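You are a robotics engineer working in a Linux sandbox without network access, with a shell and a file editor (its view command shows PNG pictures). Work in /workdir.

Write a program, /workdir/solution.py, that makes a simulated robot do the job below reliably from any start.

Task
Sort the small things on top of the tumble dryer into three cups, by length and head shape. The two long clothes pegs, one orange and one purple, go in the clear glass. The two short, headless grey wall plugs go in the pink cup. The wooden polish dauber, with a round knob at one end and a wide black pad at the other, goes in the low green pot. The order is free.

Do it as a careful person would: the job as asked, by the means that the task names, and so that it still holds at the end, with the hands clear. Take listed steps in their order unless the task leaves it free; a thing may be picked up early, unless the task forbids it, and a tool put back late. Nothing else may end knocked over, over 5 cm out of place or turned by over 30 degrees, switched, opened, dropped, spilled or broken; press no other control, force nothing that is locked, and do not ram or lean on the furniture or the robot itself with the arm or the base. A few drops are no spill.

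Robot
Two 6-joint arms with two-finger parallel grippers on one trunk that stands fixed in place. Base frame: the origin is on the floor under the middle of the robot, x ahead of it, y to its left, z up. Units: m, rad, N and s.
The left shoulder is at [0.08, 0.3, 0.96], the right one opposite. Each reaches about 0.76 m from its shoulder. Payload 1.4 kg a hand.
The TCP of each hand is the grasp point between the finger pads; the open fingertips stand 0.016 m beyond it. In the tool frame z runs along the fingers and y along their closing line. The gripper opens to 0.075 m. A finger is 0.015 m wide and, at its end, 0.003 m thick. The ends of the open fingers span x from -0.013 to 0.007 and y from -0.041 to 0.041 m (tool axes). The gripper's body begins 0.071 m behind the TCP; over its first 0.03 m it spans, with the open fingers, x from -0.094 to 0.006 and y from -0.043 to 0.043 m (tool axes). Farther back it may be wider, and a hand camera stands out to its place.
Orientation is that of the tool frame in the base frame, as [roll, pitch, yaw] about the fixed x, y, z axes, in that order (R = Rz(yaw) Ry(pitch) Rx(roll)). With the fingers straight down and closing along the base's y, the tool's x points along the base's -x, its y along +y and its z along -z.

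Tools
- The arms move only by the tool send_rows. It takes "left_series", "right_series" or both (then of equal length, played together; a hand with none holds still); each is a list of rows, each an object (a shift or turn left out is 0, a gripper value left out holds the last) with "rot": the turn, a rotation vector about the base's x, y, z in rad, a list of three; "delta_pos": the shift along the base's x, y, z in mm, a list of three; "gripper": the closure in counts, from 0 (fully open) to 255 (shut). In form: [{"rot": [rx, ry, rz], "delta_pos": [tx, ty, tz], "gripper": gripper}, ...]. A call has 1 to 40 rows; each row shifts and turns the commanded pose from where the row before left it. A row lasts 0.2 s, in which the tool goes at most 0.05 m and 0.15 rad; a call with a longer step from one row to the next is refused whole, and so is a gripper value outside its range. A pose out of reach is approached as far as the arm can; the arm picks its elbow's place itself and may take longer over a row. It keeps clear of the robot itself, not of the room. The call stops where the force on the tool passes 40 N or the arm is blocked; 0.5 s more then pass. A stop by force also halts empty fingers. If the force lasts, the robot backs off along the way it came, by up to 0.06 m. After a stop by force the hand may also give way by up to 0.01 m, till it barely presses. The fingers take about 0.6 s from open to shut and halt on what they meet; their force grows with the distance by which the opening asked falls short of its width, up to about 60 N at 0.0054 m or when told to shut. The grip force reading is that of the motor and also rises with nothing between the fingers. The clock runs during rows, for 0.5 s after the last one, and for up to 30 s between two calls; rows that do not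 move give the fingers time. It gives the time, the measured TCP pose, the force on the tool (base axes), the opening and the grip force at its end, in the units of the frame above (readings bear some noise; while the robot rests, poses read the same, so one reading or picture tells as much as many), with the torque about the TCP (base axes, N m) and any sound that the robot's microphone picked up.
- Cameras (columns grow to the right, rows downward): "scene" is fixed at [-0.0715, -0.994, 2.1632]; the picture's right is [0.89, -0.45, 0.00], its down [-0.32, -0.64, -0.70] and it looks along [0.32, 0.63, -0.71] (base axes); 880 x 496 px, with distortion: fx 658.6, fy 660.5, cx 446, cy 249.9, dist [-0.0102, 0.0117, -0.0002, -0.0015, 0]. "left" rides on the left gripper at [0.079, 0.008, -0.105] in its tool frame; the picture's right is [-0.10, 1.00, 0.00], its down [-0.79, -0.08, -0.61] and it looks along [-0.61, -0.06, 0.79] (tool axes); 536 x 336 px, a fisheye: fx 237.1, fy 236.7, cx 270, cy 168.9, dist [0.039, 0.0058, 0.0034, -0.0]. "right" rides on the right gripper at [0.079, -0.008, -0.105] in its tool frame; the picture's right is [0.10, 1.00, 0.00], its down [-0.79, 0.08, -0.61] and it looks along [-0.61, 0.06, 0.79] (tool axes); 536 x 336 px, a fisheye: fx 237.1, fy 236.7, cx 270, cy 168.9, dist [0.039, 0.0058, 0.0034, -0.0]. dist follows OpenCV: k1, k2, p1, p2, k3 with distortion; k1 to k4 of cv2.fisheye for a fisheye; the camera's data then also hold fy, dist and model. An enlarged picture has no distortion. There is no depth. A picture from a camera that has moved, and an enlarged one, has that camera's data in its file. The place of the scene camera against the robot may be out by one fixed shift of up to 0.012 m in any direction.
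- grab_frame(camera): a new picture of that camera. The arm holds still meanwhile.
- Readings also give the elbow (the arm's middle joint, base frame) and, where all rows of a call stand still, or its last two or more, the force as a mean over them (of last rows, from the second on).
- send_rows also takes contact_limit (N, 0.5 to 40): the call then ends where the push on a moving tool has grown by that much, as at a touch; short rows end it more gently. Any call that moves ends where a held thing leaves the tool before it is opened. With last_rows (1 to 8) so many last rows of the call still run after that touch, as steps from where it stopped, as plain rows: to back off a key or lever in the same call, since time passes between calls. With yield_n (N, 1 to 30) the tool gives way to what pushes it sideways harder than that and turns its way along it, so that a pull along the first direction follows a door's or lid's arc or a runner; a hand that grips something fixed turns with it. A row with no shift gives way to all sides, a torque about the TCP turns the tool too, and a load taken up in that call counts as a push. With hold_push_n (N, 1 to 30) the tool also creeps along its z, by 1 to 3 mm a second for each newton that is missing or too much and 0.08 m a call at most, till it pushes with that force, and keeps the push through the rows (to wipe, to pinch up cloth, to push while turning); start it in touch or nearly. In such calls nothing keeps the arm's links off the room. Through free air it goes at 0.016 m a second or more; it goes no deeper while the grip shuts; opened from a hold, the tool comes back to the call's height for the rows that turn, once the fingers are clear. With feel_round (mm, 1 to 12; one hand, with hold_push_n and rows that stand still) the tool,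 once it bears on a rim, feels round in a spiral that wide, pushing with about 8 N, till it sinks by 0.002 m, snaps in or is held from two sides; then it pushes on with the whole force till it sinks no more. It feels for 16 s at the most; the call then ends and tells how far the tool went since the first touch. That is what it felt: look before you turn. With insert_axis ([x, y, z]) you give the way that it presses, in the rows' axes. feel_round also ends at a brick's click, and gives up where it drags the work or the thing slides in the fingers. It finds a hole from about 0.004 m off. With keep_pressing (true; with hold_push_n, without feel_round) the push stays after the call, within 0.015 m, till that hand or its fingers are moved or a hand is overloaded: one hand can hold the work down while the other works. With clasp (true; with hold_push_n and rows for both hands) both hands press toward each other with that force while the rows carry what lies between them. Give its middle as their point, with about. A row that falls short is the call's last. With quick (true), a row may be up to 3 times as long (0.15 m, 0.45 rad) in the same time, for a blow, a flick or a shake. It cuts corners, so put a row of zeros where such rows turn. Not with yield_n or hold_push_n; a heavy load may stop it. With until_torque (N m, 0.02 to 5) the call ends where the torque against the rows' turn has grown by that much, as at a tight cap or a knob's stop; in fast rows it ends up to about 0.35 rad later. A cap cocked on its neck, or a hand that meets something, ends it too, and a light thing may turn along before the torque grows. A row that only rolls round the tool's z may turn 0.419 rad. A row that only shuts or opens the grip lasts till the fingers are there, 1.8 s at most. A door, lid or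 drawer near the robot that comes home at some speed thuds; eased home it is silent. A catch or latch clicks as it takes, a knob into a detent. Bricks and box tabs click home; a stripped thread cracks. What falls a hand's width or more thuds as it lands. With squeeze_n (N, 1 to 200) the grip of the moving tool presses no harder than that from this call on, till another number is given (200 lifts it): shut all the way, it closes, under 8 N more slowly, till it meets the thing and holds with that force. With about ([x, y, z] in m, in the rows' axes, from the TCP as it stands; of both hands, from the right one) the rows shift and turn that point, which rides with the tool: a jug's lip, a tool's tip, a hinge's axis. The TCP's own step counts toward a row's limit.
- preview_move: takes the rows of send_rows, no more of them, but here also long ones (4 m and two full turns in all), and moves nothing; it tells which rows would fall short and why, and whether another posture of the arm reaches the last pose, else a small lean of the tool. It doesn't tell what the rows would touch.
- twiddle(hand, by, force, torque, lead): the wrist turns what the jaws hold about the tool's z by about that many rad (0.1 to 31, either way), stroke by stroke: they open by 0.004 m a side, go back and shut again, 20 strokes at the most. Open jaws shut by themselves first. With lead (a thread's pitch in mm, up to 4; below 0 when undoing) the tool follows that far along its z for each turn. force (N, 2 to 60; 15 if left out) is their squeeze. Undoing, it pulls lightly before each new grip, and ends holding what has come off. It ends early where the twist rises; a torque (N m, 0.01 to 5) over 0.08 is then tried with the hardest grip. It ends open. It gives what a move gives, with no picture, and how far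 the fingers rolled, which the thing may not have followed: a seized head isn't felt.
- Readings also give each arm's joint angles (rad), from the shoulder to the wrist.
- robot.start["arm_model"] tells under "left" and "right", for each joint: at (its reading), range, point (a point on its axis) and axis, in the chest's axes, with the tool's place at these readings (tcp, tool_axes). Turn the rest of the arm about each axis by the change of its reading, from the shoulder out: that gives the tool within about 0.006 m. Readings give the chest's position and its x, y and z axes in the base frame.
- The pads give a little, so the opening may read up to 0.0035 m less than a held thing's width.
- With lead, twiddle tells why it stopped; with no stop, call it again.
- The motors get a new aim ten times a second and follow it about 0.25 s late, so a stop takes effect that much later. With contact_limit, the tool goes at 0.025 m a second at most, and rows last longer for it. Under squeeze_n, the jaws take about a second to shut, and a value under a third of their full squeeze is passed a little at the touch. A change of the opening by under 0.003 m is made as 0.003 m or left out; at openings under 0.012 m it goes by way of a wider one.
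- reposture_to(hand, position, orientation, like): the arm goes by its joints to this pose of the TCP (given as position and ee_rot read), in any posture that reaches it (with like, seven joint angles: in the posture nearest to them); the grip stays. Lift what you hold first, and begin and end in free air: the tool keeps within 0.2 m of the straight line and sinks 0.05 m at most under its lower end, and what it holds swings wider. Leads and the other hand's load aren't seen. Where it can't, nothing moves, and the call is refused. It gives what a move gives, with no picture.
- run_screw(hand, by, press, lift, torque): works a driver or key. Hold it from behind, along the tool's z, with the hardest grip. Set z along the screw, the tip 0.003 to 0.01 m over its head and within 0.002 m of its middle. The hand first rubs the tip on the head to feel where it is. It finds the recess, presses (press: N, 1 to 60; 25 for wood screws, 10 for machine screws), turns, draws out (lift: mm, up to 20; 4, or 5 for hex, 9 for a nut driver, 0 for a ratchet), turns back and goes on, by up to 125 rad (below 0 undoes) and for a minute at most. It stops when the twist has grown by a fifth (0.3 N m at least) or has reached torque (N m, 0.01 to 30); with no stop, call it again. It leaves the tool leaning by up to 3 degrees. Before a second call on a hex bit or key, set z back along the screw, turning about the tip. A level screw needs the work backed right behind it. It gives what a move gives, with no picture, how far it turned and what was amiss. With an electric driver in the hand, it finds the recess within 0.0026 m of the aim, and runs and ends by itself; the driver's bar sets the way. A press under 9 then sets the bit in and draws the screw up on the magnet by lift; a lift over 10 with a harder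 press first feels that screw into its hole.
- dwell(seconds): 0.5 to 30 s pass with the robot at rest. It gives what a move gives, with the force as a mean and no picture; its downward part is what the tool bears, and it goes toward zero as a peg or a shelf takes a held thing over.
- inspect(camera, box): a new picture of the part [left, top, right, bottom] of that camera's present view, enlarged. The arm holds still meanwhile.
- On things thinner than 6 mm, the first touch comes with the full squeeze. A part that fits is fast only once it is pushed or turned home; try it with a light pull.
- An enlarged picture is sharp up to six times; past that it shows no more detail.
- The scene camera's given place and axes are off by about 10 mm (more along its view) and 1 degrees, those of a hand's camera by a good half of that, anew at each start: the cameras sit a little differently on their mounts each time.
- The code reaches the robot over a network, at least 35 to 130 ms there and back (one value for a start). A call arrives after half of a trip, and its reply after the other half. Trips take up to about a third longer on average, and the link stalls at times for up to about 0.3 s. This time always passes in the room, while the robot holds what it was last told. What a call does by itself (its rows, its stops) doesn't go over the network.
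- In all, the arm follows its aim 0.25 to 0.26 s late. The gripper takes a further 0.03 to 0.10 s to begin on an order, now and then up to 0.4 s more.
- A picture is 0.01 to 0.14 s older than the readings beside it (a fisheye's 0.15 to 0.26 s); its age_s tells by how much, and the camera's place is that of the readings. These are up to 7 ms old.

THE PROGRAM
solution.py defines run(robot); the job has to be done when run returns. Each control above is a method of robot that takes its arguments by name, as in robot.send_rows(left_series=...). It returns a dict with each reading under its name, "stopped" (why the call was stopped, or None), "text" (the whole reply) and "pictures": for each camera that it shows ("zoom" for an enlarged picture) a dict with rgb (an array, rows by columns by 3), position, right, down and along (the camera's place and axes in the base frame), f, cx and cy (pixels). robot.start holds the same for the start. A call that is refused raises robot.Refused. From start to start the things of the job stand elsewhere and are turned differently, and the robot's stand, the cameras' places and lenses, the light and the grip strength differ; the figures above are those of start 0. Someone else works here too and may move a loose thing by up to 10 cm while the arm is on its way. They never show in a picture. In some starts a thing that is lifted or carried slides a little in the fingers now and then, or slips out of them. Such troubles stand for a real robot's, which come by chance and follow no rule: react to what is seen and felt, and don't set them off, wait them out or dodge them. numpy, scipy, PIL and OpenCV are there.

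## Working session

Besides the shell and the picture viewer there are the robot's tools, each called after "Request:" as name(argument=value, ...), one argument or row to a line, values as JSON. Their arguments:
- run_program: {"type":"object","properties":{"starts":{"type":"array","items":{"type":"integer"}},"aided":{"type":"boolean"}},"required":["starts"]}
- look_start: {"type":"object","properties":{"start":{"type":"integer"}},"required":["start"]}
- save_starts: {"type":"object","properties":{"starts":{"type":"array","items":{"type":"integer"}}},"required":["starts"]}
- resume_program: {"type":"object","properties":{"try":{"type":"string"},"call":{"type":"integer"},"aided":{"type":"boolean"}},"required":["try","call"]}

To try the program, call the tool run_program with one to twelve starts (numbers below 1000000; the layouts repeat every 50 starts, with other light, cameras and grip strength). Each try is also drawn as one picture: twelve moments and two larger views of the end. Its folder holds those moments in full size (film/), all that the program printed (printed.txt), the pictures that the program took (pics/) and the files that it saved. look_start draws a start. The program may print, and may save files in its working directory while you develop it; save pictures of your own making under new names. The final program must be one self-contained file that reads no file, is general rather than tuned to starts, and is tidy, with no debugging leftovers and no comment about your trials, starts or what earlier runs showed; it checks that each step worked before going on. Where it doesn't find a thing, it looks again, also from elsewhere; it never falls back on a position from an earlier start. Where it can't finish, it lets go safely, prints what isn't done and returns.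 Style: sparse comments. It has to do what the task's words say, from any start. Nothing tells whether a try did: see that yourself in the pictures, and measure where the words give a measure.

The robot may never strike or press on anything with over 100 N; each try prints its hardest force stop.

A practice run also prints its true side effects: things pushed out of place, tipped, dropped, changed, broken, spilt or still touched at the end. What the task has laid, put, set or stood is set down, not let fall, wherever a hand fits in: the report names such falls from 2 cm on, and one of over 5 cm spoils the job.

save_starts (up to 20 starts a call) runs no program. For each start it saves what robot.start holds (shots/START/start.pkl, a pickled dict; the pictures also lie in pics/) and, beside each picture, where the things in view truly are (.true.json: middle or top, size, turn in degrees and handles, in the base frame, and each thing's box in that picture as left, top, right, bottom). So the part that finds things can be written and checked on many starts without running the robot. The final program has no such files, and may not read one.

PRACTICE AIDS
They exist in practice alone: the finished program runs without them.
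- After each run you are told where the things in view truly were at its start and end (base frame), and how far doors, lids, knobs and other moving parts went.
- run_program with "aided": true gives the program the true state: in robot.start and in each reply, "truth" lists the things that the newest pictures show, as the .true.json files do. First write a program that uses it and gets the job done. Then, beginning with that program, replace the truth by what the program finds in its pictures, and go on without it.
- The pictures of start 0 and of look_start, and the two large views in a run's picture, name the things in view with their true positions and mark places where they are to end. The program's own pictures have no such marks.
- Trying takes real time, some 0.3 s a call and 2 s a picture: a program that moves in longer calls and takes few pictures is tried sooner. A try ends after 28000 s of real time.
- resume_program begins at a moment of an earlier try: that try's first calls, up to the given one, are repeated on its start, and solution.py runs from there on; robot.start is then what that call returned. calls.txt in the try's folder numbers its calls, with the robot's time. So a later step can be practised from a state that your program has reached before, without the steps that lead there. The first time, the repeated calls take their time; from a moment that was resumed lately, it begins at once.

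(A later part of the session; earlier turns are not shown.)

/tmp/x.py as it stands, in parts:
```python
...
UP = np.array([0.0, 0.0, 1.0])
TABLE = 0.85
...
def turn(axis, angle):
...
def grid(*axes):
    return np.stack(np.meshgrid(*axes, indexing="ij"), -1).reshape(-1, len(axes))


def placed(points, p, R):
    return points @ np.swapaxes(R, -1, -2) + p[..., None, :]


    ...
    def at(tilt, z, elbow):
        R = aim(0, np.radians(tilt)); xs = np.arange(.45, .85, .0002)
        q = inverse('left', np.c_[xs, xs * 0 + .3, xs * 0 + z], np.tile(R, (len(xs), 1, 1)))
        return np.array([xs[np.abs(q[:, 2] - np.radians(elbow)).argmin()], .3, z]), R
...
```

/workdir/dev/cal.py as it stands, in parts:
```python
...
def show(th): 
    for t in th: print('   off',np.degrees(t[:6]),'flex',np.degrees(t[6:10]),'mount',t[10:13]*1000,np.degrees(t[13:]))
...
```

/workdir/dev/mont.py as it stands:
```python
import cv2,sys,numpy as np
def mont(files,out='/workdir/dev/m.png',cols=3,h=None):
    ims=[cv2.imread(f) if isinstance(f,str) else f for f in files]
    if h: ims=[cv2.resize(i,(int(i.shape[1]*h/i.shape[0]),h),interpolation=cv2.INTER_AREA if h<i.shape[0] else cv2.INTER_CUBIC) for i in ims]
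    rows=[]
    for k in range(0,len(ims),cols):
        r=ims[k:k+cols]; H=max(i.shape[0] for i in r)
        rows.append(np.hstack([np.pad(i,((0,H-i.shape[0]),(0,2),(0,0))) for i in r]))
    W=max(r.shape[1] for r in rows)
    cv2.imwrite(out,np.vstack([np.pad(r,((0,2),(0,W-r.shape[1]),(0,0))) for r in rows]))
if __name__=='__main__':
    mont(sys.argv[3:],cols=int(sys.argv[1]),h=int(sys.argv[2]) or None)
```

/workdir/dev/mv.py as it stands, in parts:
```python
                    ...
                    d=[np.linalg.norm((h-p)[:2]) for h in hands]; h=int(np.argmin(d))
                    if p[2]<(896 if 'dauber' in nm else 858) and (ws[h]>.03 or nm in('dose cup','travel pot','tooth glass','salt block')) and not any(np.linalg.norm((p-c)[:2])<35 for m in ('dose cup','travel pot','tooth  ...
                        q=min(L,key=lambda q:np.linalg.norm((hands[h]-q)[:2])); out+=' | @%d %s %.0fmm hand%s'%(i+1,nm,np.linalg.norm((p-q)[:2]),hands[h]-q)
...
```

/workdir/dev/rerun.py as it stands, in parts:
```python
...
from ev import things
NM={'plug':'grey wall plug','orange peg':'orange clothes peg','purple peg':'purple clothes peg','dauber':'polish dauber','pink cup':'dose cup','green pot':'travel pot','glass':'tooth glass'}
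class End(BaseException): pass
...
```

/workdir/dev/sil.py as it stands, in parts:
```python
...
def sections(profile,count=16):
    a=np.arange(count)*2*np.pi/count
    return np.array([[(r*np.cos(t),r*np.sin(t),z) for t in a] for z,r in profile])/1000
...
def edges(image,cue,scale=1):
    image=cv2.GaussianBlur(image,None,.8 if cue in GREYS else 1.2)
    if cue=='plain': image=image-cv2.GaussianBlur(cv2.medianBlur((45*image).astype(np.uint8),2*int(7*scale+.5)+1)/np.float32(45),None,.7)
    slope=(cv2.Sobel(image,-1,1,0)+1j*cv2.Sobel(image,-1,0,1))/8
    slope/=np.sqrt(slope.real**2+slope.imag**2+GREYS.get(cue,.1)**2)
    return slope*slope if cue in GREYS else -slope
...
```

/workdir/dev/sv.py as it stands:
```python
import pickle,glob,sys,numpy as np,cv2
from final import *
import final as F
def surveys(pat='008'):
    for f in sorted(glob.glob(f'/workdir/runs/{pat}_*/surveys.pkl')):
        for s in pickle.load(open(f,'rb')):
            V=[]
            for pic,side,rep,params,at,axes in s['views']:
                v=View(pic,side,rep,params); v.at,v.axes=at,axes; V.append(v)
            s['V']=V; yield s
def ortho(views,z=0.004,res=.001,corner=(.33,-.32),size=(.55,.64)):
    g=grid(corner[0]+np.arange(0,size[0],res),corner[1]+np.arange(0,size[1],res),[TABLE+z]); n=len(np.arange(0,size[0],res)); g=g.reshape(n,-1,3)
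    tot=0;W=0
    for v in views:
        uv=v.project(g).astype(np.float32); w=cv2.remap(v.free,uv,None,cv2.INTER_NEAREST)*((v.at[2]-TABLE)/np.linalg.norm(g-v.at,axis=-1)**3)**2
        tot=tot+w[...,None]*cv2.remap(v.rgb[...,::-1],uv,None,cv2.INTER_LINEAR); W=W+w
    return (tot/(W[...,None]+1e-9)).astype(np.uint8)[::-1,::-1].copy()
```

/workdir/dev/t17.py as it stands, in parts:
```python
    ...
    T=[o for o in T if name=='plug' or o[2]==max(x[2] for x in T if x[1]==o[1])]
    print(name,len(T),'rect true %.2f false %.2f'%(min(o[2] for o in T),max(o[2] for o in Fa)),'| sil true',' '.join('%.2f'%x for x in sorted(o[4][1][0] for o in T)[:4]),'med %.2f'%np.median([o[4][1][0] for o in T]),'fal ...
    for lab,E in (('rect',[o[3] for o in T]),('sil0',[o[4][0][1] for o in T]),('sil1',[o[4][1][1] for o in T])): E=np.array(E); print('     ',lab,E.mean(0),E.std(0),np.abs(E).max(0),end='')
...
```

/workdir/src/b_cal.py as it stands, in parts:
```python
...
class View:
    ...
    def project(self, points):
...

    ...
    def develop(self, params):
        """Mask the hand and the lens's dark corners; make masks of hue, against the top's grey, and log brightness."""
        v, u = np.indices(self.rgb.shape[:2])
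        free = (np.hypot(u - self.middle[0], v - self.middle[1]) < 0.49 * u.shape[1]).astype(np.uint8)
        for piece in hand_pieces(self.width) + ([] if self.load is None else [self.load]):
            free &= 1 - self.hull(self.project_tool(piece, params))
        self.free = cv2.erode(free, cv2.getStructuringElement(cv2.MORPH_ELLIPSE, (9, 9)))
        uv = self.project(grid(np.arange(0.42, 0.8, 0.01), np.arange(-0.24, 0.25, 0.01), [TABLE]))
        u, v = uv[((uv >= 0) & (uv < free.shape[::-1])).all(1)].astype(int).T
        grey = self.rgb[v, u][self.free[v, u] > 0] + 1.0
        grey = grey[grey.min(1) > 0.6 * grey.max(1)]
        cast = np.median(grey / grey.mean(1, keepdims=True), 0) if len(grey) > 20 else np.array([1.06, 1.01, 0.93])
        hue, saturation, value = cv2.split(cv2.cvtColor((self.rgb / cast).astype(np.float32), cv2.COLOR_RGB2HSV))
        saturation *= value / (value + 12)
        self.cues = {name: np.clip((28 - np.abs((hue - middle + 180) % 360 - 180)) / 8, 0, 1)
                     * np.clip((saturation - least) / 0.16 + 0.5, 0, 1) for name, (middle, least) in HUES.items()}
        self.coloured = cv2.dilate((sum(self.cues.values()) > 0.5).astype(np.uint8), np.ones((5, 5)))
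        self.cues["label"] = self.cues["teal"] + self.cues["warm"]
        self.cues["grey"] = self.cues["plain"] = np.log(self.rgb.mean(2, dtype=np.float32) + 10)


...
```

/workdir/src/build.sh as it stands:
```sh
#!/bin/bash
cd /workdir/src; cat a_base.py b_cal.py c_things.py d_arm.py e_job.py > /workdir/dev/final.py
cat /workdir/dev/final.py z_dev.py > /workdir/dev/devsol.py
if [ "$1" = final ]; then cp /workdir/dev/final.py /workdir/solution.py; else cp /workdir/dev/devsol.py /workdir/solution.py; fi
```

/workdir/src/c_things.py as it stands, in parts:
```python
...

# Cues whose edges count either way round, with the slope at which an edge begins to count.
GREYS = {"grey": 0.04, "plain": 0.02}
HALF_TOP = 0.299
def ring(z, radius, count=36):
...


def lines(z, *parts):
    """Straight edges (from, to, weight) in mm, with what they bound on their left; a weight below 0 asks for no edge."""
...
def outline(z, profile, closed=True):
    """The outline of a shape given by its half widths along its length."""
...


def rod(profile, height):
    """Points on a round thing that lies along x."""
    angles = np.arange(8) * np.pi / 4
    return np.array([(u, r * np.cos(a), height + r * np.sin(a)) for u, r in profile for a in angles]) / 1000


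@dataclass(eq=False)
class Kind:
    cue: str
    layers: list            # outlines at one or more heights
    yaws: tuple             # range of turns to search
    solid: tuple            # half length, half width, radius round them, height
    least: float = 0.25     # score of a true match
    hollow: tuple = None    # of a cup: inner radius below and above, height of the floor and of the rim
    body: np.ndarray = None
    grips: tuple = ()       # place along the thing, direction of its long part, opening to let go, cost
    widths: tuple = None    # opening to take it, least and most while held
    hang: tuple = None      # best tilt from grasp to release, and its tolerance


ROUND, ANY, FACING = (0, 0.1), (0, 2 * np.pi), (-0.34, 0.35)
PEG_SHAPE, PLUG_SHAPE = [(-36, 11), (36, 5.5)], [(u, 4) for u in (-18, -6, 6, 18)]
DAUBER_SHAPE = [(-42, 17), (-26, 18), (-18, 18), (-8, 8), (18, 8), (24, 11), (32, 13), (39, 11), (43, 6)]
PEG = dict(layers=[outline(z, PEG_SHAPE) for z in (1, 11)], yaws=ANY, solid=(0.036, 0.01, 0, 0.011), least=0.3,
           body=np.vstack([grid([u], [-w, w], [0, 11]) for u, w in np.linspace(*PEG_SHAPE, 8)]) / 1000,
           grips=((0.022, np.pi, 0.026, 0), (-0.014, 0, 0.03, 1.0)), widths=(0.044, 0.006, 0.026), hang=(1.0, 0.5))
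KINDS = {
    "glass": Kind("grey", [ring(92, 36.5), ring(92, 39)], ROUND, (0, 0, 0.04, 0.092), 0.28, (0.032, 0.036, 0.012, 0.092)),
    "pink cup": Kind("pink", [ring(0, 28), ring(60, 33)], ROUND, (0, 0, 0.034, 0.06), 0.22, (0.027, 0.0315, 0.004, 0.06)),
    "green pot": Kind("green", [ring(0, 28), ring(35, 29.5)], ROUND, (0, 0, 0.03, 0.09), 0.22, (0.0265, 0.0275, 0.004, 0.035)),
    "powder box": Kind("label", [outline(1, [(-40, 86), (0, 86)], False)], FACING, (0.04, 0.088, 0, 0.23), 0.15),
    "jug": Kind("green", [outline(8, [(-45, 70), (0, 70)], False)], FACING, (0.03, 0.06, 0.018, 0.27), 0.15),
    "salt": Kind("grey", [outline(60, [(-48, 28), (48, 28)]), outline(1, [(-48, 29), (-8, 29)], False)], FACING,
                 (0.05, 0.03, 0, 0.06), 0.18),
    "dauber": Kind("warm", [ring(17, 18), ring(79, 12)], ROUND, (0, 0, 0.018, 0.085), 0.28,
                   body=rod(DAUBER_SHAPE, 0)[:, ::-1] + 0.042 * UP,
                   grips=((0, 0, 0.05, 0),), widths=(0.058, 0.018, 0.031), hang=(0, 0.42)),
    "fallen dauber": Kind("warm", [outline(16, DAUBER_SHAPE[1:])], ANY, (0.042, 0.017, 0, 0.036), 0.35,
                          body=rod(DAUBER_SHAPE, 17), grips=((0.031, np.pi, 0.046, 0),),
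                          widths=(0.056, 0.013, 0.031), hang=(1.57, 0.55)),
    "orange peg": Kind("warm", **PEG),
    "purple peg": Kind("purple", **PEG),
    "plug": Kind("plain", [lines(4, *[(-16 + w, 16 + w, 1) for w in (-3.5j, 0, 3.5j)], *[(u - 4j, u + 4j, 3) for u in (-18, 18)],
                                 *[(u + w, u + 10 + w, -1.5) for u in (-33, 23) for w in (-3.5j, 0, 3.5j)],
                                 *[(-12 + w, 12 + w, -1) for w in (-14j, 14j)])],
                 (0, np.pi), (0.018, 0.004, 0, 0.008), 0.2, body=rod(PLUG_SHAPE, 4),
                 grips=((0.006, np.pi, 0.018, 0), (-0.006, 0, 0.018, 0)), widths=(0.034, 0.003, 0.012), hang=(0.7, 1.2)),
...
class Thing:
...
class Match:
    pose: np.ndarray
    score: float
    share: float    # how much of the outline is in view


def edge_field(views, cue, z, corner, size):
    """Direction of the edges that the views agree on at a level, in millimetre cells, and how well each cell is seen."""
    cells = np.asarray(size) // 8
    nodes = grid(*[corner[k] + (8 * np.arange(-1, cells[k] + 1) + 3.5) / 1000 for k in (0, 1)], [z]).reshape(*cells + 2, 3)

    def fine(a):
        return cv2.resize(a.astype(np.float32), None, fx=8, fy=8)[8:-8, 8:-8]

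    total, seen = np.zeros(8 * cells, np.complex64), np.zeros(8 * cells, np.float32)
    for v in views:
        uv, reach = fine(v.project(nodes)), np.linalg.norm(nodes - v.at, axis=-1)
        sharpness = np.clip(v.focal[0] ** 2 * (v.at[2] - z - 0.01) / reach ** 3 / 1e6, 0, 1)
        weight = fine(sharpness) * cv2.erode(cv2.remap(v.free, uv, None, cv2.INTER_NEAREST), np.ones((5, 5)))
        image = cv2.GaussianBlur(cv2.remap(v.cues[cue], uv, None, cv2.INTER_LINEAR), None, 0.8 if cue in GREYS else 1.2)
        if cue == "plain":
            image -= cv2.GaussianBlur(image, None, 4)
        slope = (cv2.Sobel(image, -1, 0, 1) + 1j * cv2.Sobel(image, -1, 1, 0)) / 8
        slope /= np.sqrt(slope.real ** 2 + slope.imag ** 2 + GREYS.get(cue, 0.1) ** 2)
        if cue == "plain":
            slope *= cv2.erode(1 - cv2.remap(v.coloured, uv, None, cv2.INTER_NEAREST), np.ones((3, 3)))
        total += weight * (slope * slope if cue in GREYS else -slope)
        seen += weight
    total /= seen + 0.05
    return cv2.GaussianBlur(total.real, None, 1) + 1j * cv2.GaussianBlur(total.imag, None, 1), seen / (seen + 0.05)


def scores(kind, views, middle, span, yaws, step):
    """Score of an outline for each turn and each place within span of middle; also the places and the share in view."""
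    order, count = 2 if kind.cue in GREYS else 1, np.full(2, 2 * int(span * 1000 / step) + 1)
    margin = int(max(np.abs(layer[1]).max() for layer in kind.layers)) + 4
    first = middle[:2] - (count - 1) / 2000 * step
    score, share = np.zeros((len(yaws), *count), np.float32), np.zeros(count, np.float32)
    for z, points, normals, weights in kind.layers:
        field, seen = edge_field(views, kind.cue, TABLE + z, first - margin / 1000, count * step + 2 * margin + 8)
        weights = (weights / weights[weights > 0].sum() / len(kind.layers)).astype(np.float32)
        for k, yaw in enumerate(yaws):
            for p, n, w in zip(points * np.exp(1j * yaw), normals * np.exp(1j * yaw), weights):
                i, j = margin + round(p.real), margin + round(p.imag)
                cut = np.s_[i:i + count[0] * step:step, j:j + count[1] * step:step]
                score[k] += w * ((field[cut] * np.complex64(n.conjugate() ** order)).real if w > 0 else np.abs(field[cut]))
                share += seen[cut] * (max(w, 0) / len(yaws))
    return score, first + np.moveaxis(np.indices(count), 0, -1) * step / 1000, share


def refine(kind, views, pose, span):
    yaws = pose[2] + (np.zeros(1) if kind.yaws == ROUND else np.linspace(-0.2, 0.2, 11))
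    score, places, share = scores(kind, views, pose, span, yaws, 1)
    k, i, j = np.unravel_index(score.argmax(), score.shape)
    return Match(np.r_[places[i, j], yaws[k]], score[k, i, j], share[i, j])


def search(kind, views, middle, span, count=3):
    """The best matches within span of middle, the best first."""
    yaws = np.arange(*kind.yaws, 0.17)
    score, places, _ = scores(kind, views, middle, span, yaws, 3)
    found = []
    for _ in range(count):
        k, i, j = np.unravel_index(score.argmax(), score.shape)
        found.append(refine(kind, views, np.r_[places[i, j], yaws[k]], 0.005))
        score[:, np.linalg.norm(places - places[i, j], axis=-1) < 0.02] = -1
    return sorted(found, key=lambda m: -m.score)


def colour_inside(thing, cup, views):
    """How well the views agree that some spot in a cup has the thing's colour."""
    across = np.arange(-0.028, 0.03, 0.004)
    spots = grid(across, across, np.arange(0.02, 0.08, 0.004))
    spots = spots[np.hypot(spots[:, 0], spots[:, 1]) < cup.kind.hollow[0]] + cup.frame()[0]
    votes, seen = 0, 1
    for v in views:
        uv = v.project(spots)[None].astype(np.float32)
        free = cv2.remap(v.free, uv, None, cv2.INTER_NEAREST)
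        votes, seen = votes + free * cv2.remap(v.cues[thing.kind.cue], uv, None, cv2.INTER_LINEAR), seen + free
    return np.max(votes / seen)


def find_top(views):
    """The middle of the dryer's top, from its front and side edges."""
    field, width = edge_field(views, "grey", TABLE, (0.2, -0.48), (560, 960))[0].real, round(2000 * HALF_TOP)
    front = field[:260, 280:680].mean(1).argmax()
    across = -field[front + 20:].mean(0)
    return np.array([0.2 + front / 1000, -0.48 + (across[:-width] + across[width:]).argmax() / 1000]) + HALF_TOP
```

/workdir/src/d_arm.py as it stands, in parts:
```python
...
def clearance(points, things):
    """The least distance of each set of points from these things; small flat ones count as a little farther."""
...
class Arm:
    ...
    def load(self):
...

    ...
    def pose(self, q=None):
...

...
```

View /workdir/dev/m.png

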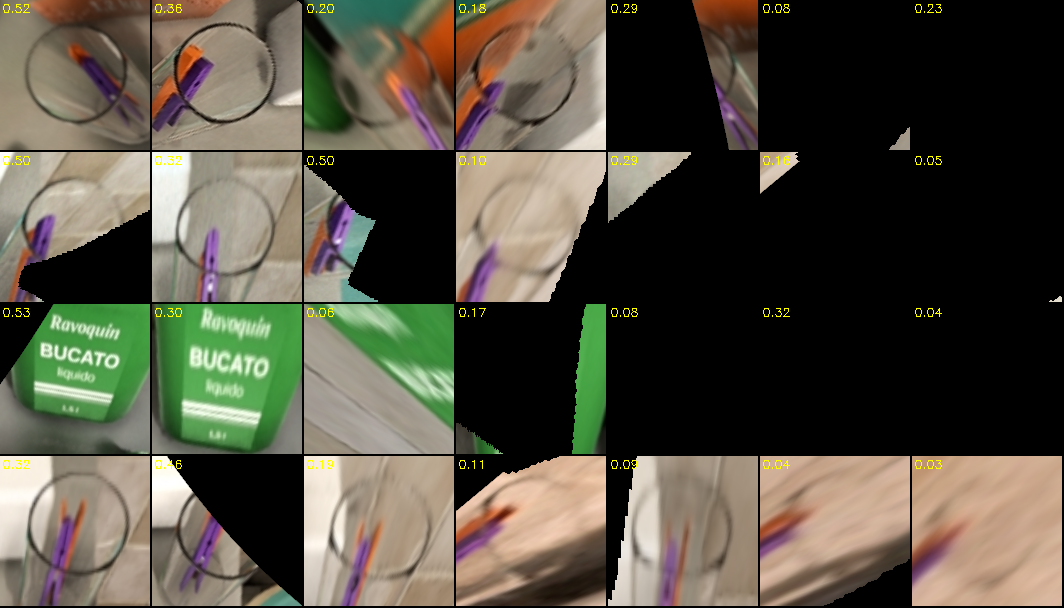

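```bash
cd /workdir/src; python - <<'EOF'
s=open('c_things.py').read()
s=s.replace('''# Cues whose edges count either way round, with the slope at which an edge begins to count.
GREYS = {"grey": 0.04, "plain": 0.02}''','''# Cues whose edges count either way round, with the slope at which an edge begins to count.
GREYS = {"grey": 0.04, "plain": 0.015, "dark line": 0.015}''')
s=s.replace('''def rod(profile, height):
    """Points on a round thing that lies along x."""
    angles = np.arange(8) * np.pi / 4
    return np.array([(u, r * np.cos(a), height + r * np.sin(a)) for u, r in profile for a in angles]) / 1000
''','''def standing(profile, count=24):
    """Sections of a round thing, from its heights and radii in mm."""
    angles = np.arange(count) * 2 * np.pi / count
    return np.array([[(r * np.cos(a), r * np.sin(a), z) for a in angles] for z, r in profile]) / 1000


def lying(profile):
    return standing(profile, 12)[..., ::-1] + max(r for _, r in profile) / 1000 * UP
''')
a=s.index('@dataclass(eq=False)\nclass Kind'); b=s.index('GOALS =')
s=s[:a]+'''@dataclass(eq=False)
class Kind:
    cue: str
    layers: list            # outlines at one or more heights
    yaws: tuple             # range of turns to search
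    solid: tuple            # half length, half width, radius round them, height
    least: float            # score of a true match
    shape: np.ndarray = None    # its sections
    hollow: tuple = None    # of a cup: inner radius below and above, height of the floor and of the rim
    grips: tuple = ()       # place along the thing, direction of its long part, opening to let go, cost
    widths: tuple = None    # opening to take it, least and most while held
    hang: tuple = None      # best tilt from grasp to release, and its tolerance


ROUND, ANY, FACING = (0, 0.1), (0, 2 * np.pi), (-0.34, 0.35)
PEG_SHAPE, PLUG_SHAPE = [(-36, 11), (36, 5.5)], [(u, 4) for u in (-18, -6, 6, 18)]
DAUBER_SHAPE = [(-42, 17), (-26, 18), (-18, 18), (-8, 8), (18, 8), (24, 11), (32, 13), (39, 11), (43, 6)]
PEG = dict(layers=[outline(z, PEG_SHAPE) for z in (1, 11)], yaws=ANY, solid=(0.036, 0.01, 0, 0.011), least=0.4,
           shape=np.array([grid([u], [-w, w], [0, 11]) for u, w in np.linspace(*PEG_SHAPE, 8)]) / 1000,
           grips=((0.022, np.pi, 0.026, 0), (-0.014, 0, 0.03, 1.0)), widths=(0.044, 0.006, 0.026), hang=(1.0, 0.5))
KINDS = {
    "powder box": Kind("label", [outline(1, [(-40, 86), (0, 86)], False)], FACING, (0.04, 0.088, 0, 0.23), 0.15),
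    "jug": Kind("green", [outline(16, [(-45, 70), (0, 70)], False)], FACING, (0.03, 0.06, 0.018, 0.27), 0.15),
    "pink cup": Kind("pink", [ring(0, 28), ring(60, 33)], ROUND, (0, 0, 0.034, 0.06), 0.3,
                     standing([(0, 28), (60, 33)]), (0.027, 0.0315, 0.004, 0.06)),
    "green pot": Kind("green", [ring(0, 28), ring(35, 29.5)], ROUND, (0, 0, 0.03, 0.09), 0.29,
                      standing([(0, 28), (35, 29.5)]), (0.0265, 0.0275, 0.004, 0.035)),
    "glass": Kind("dark line", [ring(92, 36.5), ring(92, 39)], ROUND, (0, 0, 0.04, 0.092), 0.28,
                  standing([(91, 38), (92, 38)]), (0.032, 0.036, 0.012, 0.092)),
    "salt": Kind("grey", [outline(60, [(-48, 28), (48, 28)]), outline(1, [(-48, 29), (-8, 29)], False)], FACING,
                 (0.05, 0.03, 0, 0.06), 0.18),
    "dauber": Kind("warm", [ring(17, 18), ring(79, 12)], ROUND, (0, 0, 0.018, 0.085), 0.4, standing(DAUBER_SHAPE, 12) + 0.042 * UP,
                   grips=((0, 0, 0.05, 0),), widths=(0.058, 0.018, 0.031), hang=(0, 0.42)),
    "fallen dauber": Kind("warm", [outline(16, DAUBER_SHAPE[1:])], ANY, (0.042, 0.017, 0, 0.036), 0.42, lying(DAUBER_SHAPE),
                          grips=((0.031, np.pi, 0.046, 0),), widths=(0.056, 0.013, 0.031), hang=(1.57, 0.55)),
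    "orange peg": Kind("warm", **PEG),
    "purple peg": Kind("purple", **PEG),
    "plug": Kind("plain", [lines(4, *[(-16 + w, 16 + w, 1) for w in (-3.5j, 0, 3.5j)], *[(u - 4j, u + 4j, 3) for u in (-18, 18)],
                                 *[(u + w, u + 10 + w, -1.5) for u in (-33, 23) for w in (-3.5j, 0, 3.5j)],
                                 *[(-12 + w, 12 + w, -1) for w in (-14j, 14j)])],
                 (0, np.pi), (0.018, 0.004, 0, 0.008), 0.28, lying(PLUG_SHAPE),
                 grips=((0.006, np.pi, 0.018, 0), (-0.006, 0, 0.018, 0)), widths=(0.034, 0.003, 0.012), hang=(0.7, 1.2)),
}
'''+s[b:]
a=s.index('def edge_field'); b=s.index('def scores')
s=s[:a]+'''def edges(image, cue, scale):
    """The directions of an image's edges as complex numbers, short for faint ones; scale is in pixels a millimetre."""
    image = cv2.GaussianBlur(image, None, 0.8 if cue in GREYS else 1.2)
    if cue in ("plain", "dark line"):
        ground = cv2.medianBlur((45 * image + 0.5).astype(np.uint8), 2 * int(7 * scale + 0.5) + 1) / np.float32(45)
        image = np.minimum(image - cv2.GaussianBlur(ground, None, 0.7), 0 if cue == "dark line" else 9)
    slope = (cv2.Sobel(image, -1, 0, 1) + 1j * cv2.Sobel(image, -1, 1, 0)) / 8
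    slope /= np.sqrt(slope.real ** 2 + slope.imag ** 2 + GREYS.get(cue, 0.1) ** 2)
    return slope * slope if cue in GREYS else -slope


def blurred(field):
    return cv2.GaussianBlur(field.real, None, 1) + 1j * cv2.GaussianBlur(field.imag, None, 1)


def edge_field(views, cue, z, corner, size):
    """Direction of the edges that the views agree on at a level, in millimetre cells."""
    cells = np.asarray(size) // 8
    nodes = grid(*[corner[k] + (8 * np.arange(-1, cells[k] + 1) + 3.5) / 1000 for k in (0, 1)], [z]).reshape(*cells + 2, 3)

    def fine(a):
        return cv2.resize(a.astype(np.float32), None, fx=8, fy=8)[8:-8, 8:-8]

    total, seen = np.zeros(8 * cells, np.complex64), np.zeros(8 * cells, np.float32)
    for v in views:
        uv, reach = fine(v.project(nodes)), np.linalg.norm(nodes - v.at, axis=-1)
        sharpness = np.clip(v.focal[0] ** 2 * (v.at[2] - z - 0.01) / reach ** 3 / 1e6, 0, 1)
        weight = fine(sharpness) * cv2.erode(cv2.remap(v.free, uv, None, cv2.INTER_NEAREST), np.ones((5, 5)))
        field = edges(cv2.remap(v.cues[cue], uv, None, cv2.INTER_LINEAR), cue, 1)
        if cue == "plain":
            field *= cv2.remap(v.colourless, uv, None, cv2.INTER_NEAREST)
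        total += weight * field
        seen += weight
    return blurred(total / (seen + 0.05))


'''+s[b:]
a=s.index('def scores'); b=s.index('def colour_inside')
s=s[:a]+'''def scores(kind, views, middle, span, yaws, step):
    """Score of a kind's outlines for each turn and each place within span of middle, and these places."""
    order, count = 2 if kind.cue in GREYS else 1, np.full(2, 2 * int(span * 1000 / step) + 1)
    margin = int(max(np.abs(layer[1]).max() for layer in kind.layers)) + 4
    first = middle[:2] - (count - 1) / 2000 * step
    score = np.zeros((len(yaws), *count), np.float32)
    for z, points, normals, weights in kind.layers:
        field = edge_field(views, kind.cue, TABLE + z, first - margin / 1000, count * step + 2 * margin + 8)
        weights = (weights / weights[weights > 0].sum() / len(kind.layers)).astype(np.float32)
        for k, yaw in enumerate(yaws):
            for p, n, w in zip(points * np.exp(1j * yaw), normals * np.exp(1j * yaw), weights):
                i, j = margin + round(p.real), margin + round(p.imag)
                cut = field[i:i + count[0] * step:step, j:j + count[1] * step:step]
                score[k] += w * ((cut * np.complex64(n.conjugate() ** order)).real if w > 0 else np.abs(cut))
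    return score, first + np.moveaxis(np.indices(count), 0, -1) * step / 1000


def silhouette(sections):
    """Pixels round a shape whose sections are given in pixels, and the outward directions there."""
    corner = sections.min((0, 1)) - 2
    canvas = np.zeros((4 * (sections.max((0, 1)) - corner + 2)).astype(int)[::-1], np.uint8)
    for pair in zip(sections, sections[1:]):
        cv2.fillConvexPoly(canvas, cv2.convexHull((4 * (np.vstack(pair) - corner)).round().astype(np.int32)), 1)
    uv = max(cv2.findContours(canvas, cv2.RETR_EXTERNAL, cv2.CHAIN_APPROX_NONE)[0], key=len)[::8, 0] / 4 + corner
    outward = (np.roll(uv, -1, 0) - np.roll(uv, 1, 0)) @ [1, -1j]
    return uv, outward / (np.abs(outward) + 1e-9)


def fit(kind, views, pose, span, leeway=0.0):
    """The place within span at which the views best show a kind's silhouette; its height may be off by the leeway."""
    # The dauber's black pad has no colour to show.
    shape = placed(kind.shape[1:] if len(kind.shape) == len(DAUBER_SHAPE) else kind.shape, np.r_[pose[:2], TABLE], turn(2, pose[2]))
    middle, across = shape.mean((0, 1)), np.linspace(-span, span, 17)
    shifts = grid(across, across, np.unique(np.linspace(-leeway, leeway, 13)))
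    total, seen, whole = np.zeros(len(shifts)), np.zeros(len(shifts)), 1
    for v in views:
        centre, distance = v.project(middle), np.linalg.norm(middle - v.at)
        if distance > 0.05 and (np.abs(centre - v.middle) < v.middle + 40).all():
            uv, outward = silhouette(v.project(shape))
            zoom = distance / np.linalg.norm(middle + shifts - v.at, axis=1)
            uv = (v.project(middle + shifts)[:, None] + zoom[:, None, None] * (uv - centre)).astype(np.float32)
            field = edges(v.cues[kind.cue], kind.cue, v.focal[0] / distance / 1000) * (v.colourless if kind.cue == "plain" else 1)
            field = cv2.remap((blurred(field) * v.free)[..., None].view(np.float32), uv, None, cv2.INTER_LINEAR) @ [1, 1j]
            total += (field @ outward.conjugate() ** (2 if kind.cue in GREYS else 1)).real
            seen += cv2.remap(v.free, uv, None, cv2.INTER_NEAREST).sum(1)
            whole += len(outward)
    score = total / np.maximum(seen + 10, 0.4 * seen.max())
    k = np.argmax(score - 0.06 * np.sum(shifts ** 2, 1) / 0.01 ** 2 * (leeway > 0))
    return Match(pose + shifts[k] * [1, 1, 0], score[k], seen[len(seen) // 2] / whole)


def refine(kind, views, pose):
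    """The best match near a pose, by the outlines and, for a kind with a shape, by that too."""
    yaws = pose[2] + (np.zeros(1) if kind.yaws == ROUND else np.linspace(-0.2, 0.2, 11))
    score, places = scores(kind, views, pose, 0.005, yaws, 1)
    k, i, j = np.unravel_index(score.argmax(), score.shape)
    match = Match(np.r_[places[i, j], yaws[k]], score[k, i, j])
    if kind.shape is not None:
        match = fit(kind, views, match.pose, 0.008)
        match.score = (match.score + score[k, i, j]) / 2
    return match


def search(kind, views, middle, span, count=4):
    """The best matches within span of middle."""
    yaws = np.arange(*kind.yaws, 0.17)
    score, places = scores(kind, views, middle, span, yaws, 3)
    for _ in range(count):
        k, i, j = np.unravel_index(score.argmax(), score.shape)
        yield refine(kind, views, np.r_[places[i, j], yaws[k]])
        score[:, np.linalg.norm(places - places[i, j], axis=-1) < 0.02] = -1


'''+s[b:]
s=s.replace("    share: float    # how much of the outline is in view","    share: float = 1.0  # how much of the outline is in view")
s=s.replace('(560, 960))[0].real','(560, 960)).real')
open('c_things.py','w').write(s)
s=open('b_cal.py').read()
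s=s.replace('''        self.coloured = cv2.dilate((sum(self.cues.values()) > 0.5).astype(np.uint8), np.ones((5, 5)))''','''        self.colourless = cv2.erode((sum(self.cues.values()) < 0.5).astype(np.uint8), np.ones((7, 7)))''')
s=s.replace('self.cues["grey"] = self.cues["plain"] = np.log','self.cues["grey"] = self.cues["plain"] = self.cues["dark line"] = np.log')
open('b_cal.py','w').write(s)
EOF
./build.sh; cd ../dev; cat > t20.py <<'EOF'
"""Scores of true and false matches in recorded surveys."""
from sv import *
from rerun import NM
np.set_printoptions(precision=1,suppress=True)
NM=dict(NM,salt='salt block'); R={}
JUG={'1':(794,200),'10':(855,241),'15':(862,200),'21':(805,149),'22':(864,150),'30':(911,200),'31':(855,295),'4':(901,250),'5':(805,150),'8':(805,279)}
names=sys.argv[2].split(',') if len(sys.argv)>2 else list(KINDS)
for s in surveys(sys.argv[1]):
    cups=[c for n in('dose cup','travel pot','tooth glass') for c in s['true'].get(n,[])]; tag='%s@%d'%(s['run'][9:],s['i'])
    salt=s['true'].get('salt block',[np.zeros(3)])[0]; s['true']['jug']=[salt+[.07,.39,0]]; s['true']['powder box']=[salt+[.09,.18,0]]
    for name in names:
        k=KINDS[name]; base=name.replace('fallen ',''); true=s['true'].get(NM.get(base,base),[]) if name==base else []
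        if k.grips: true=[p for p in true if not any(np.linalg.norm(p[:2]-c[:2])<.035 for c in cups)]
        before=list(KINDS)[:list(KINDS).index(base)]
        others=[Thing(n,KINDS[n],np.r_[s['true'][n][0][:2],0] if n in('jug','powder box') else p) for n,p,d in s['found'] if p is not None and n in before]
        r=R.setdefault(name,dict(T=[],F=[])); got={}; tol=50 if k.shape is None else 12
        for m in search(k,s['V'],s['middle'],HALF_TOP):
            if clearance(np.r_[m.pose[:2],TABLE][None],others)>.008 and np.abs(m.pose[:2]-s['middle']).max()<HALF_TOP:
                E=[(m.pose[:2]-p[:2]-(.0045*np.array([-np.sin(m.pose[2]),np.cos(m.pose[2])]) if 'peg' in name else 0))*1000 for p in true]; e=[np.linalg.norm(x) for x in E]+[999]; i=int(np.argmin(e))
                if e[i]<tol:
                    if m.score>got.get(i,(0,))[0]: got[i]=(m.score,tag,E[i])
                elif e[i]>25: r['F'].append((m.score,tag+'(%d,%d)'%tuple(m.pose[:2]*1000)))
        r['T']+=[got.get(i,(0,tag,np.zeros(2))) for i in range(len(true))]
for n,r in R.items():
    E=np.array([x[2] for x in r['T']])
    print(n,KINDS[n].least,'true',' '.join('%.2f:%s'%x[:2] for x in sorted(r['T'],key=lambda x:x[0])[:4]),*(('med %.2f'%np.median([x[0] for x in r['T']]),E.mean(0),E.std(0),np.abs(E).max(0)) if r['T'] else ()),'\n      false',' '.join('%.2f:%s'%x for x in sorted(r['F'])[::-1][:4]))
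EOF
export OMP_NUM_THREADS=1 OPENBLAS_NUM_THREADS=1; time (python t20.py 008 'powder box,jug,pink cup,green pot,glass,salt,plug' > /tmp/a.txt 2>&1 & python t20.py 008 'dauber,fallen dauber,orange peg,purple peg' > /tmp/b.txt 2>&1; wait); cat /tmp/a.txt /tmp/b.txt
```

```text
powder box 0.15 true 0.27:31@26 0.27:10@26 0.27:31@166 0.27:31@61 med 0.38 [-2.7 -1.1] [7.1 4.6] [18. 12.] 
      false 0.27:21@26(494,-242) 0.27:21@26(474,-243) 0.26:10@26(435,-66) 0.26:5@26(409,-70)
jug 0.15 true 0.26:22@26 0.26:4@196 0.26:4@249 0.27:15@285 med 0.29 [18.5  1.4] [12.6  3.1] [49.  6.] 
      false 0.30:15@159(917,197) 0.28:1@188(859,189) 0.27:1@26(856,188) 0.25:4@289(953,248)
pink cup 0.3 true 0.47:15@263 0.47:15@207 0.48:15@137 0.50:15@159 med 0.60 [0.3 1.2] [1.7 1.2] [5. 4.] 
      false 0.11:1@188(605,226) 0.11:4@196(647,165) 0.11:5@148(548,244) 0.11:4@249(647,165)
green pot 0.29 true 0.35:15@285 0.39:15@207 0.39:15@263 0.40:15@137 med 0.49 [-0.4  0.3] [1.8 1.2] [4. 3.] 
      false 0.22:15@137(926,255) 0.22:15@207(926,255) 0.22:15@26(930,254) 0.21:15@263(931,256)
glass 0.28 true 0.34:22@289 0.36:22@138 0.37:22@248 0.45:22@26 med 0.58 [ 0.4 -0.7] [1.6 1.2] [5. 4.] 
      false 0.18:4@26(876,-117) 0.18:4@249(779,252) 0.17:30@171(784,209) 0.17:15@26(838,-153)
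salt 0.18 true 0.19:15@285 0.24:31@61 0.24:31@274 0.25:31@166 med 0.30 [-0.5 -1.3] [2.8 1.7] [7. 5.] 
      false 0.30:8@26(873,180) 0.27:31@274(901,199) 0.27:31@61(897,198) 0.26:8@157(871,178)
plug 0.28 true 0.37:30@26 0.38:1@26 0.40:15@263 0.41:15@207 med 0.48 [-0.4  0.8] [1.3 1.3] [3. 4.] 
      false 0.23:15@159(347,-269) 0.19:10@167(486,-289) 0.19:15@285(351,-107) 0.19:8@157(369,-236)
dauber 0.4 true 0.56:31@26 0.56:31@61 0.57:15@26 0.58:31@166 med 0.61 [0.1 0.2] [1.1 1.1] [2. 2.] 
      false 0.35:15@137(748,0) 0.33:15@263(748,0) 0.33:15@207(747,0) 0.33:15@285(747,0)
fallen dauber 0.42 true  
      false 0.37:30@26(489,-63) 0.35:31@61(717,122) 0.34:31@26(718,122) 0.34:31@166(718,122)
orange peg 0.4 true 0.54:31@26 0.61:8@26 0.63:22@26 0.64:1@26 med 0.66 [ 0.  -0.3] [1.1 1.3] [1.9 2.3] 
      false 0.29:31@61(497,-66) 0.28:30@26(480,-30) 0.28:30@171(760,-225) 0.24:30@171(755,-225)
purple peg 0.4 true 0.53:15@26 0.55:22@26 0.58:21@26 0.58:30@26 med 0.61 [-0.9 -0.7] [1.4 1.4] [2.9 4.3] 
      false 0.30:31@26(479,-200) 0.29:10@26(529,-225) 0.27:8@26(506,-143) 0.26:1@26(458,-222)
real	1m49.690s
user	2m58.085s
sys	0m3.181s
```

```bash
cd /workdir/dev; python - <<'EOF'
import pickle,glob
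st,calls=pickle.load(open('/workdir/runs/008_start21/calls.pkl','rb')); J={}
for n,k,o in calls[:30]:
    for t in o.get('truth') or []:
        if any(w in t['name'] for w in ('jug','powder','salt')): J[t['name']]=t
for t in J.values(): print({k:v for k,v in t.items() if k!='box'})
EOF
for r in ../runs/008_*; do echo -n "$(basename $r) "; grep -h STOCK $r/log.txt | sed -n 2,4p | grep -o "\(salt\|box\) \[[^]]*\]" | tr '\n' ' '; echo; done; cat > t21.py <<'EOF'
from sv import *
from mont import mont
ims=[]
for s in surveys('008'):
    if (s['run'][4:],s['i']) in (('start15',26),('start8',26)):
        salt=s['true']['salt block'][0]
        for v in [s['V'][k] for k in (0,1,5)]:
            img=v.rgb[...,::-1].copy()
            for c,yaw,(a,b,h) in ((salt+[.07,.39,0],-10,(48,78,200)),(salt+[.09,.18,0],5,(40,88,230)),(salt,2,(50,30,60))):
                P=np.array([[a*x,b*y,z] for z in np.linspace(0,h,12) for x in(-1,1) for y in (-1,1)]+[[-a,b*y,0] for y in np.linspace(-1,1,12)])/1000
                for u in v.project(placed(P,np.r_[c[:2],TABLE],turn(2,np.radians(yaw)))): cv2.circle(img,tuple(u.round().astype(int)),1,(0,0,255),-1)
            ims.append(img)
mont(ims,cols=3)
EOF
python t21.py
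```

```text
{'name': 'laundry liquid jug', 'centre': [0.805, 0.149, 0.985], 'size': [0.14, 0.078, 0.27], 'yaw': -100.0, 'tilt': 0, 'foot_top_z': [0.85, 1.12]}
{'name': 'washing powder box', 'centre': [0.825, -0.061, 0.96], 'size': [0.17, 0.085, 0.22], 'yaw': -85.0, 'tilt': 0, 'foot_top_z': [0.85, 1.07]}
{'name': 'salt block', 'centre': [0.735, -0.241, 0.88], 'size': [0.06, 0.1, 0.06], 'yaw': -88.0, 'tilt': 0, 'foot_top_z': [0.85, 0.91]}
008_start1 box [809  -7   5] salt [ 724 -190    2] box [811  -8   5] salt [ 724 -192    2] 
008_start10 box [869  26   2] salt [ 787 -150    2] box [867  31   5] salt [ 778 -150    0] 
008_start15 box [878  -8   5] salt [ 793 -191    2] box [875 -10   5] salt [ 791 -192    2] box [875 -10   5] salt [ 791 -192    2] 
008_start21 box [818 -61   5] salt [ 733 -241    2] box [820 -60   5] salt [ 734 -242    2] box [819 -60   5] salt [ 734 -242    2] 
008_start22 box [882 -58   5] salt [ 796 -239    2] box [887 -60   5] salt [ 799 -241    2] box [887 -60   5] salt [ 798 -241    2] 
008_start30 box [923 -14   5] salt [ 840 -195    0] box [916 -13   5] salt [ 835 -193    0] 
008_start31 box [893  73 -15] salt [780 -97   0] box [887  74 -12] salt [898 199   2] box [889  74 -12] salt [900 200   2] 
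008_start4 box [916  44   5] salt [ 833 -142    0] box [914  41   5] salt [ 832 -141    2] box [914  42   5] salt [ 833 -141    2] 
008_start5 box [825 -55   5] salt [ 737 -238    2] box [821 -57   5] salt [ 735 -239    2] 
008_start8 box [823  64   5] salt [ 736 -114    0] box [823  62   5] salt [ 736 -115    0] 
```

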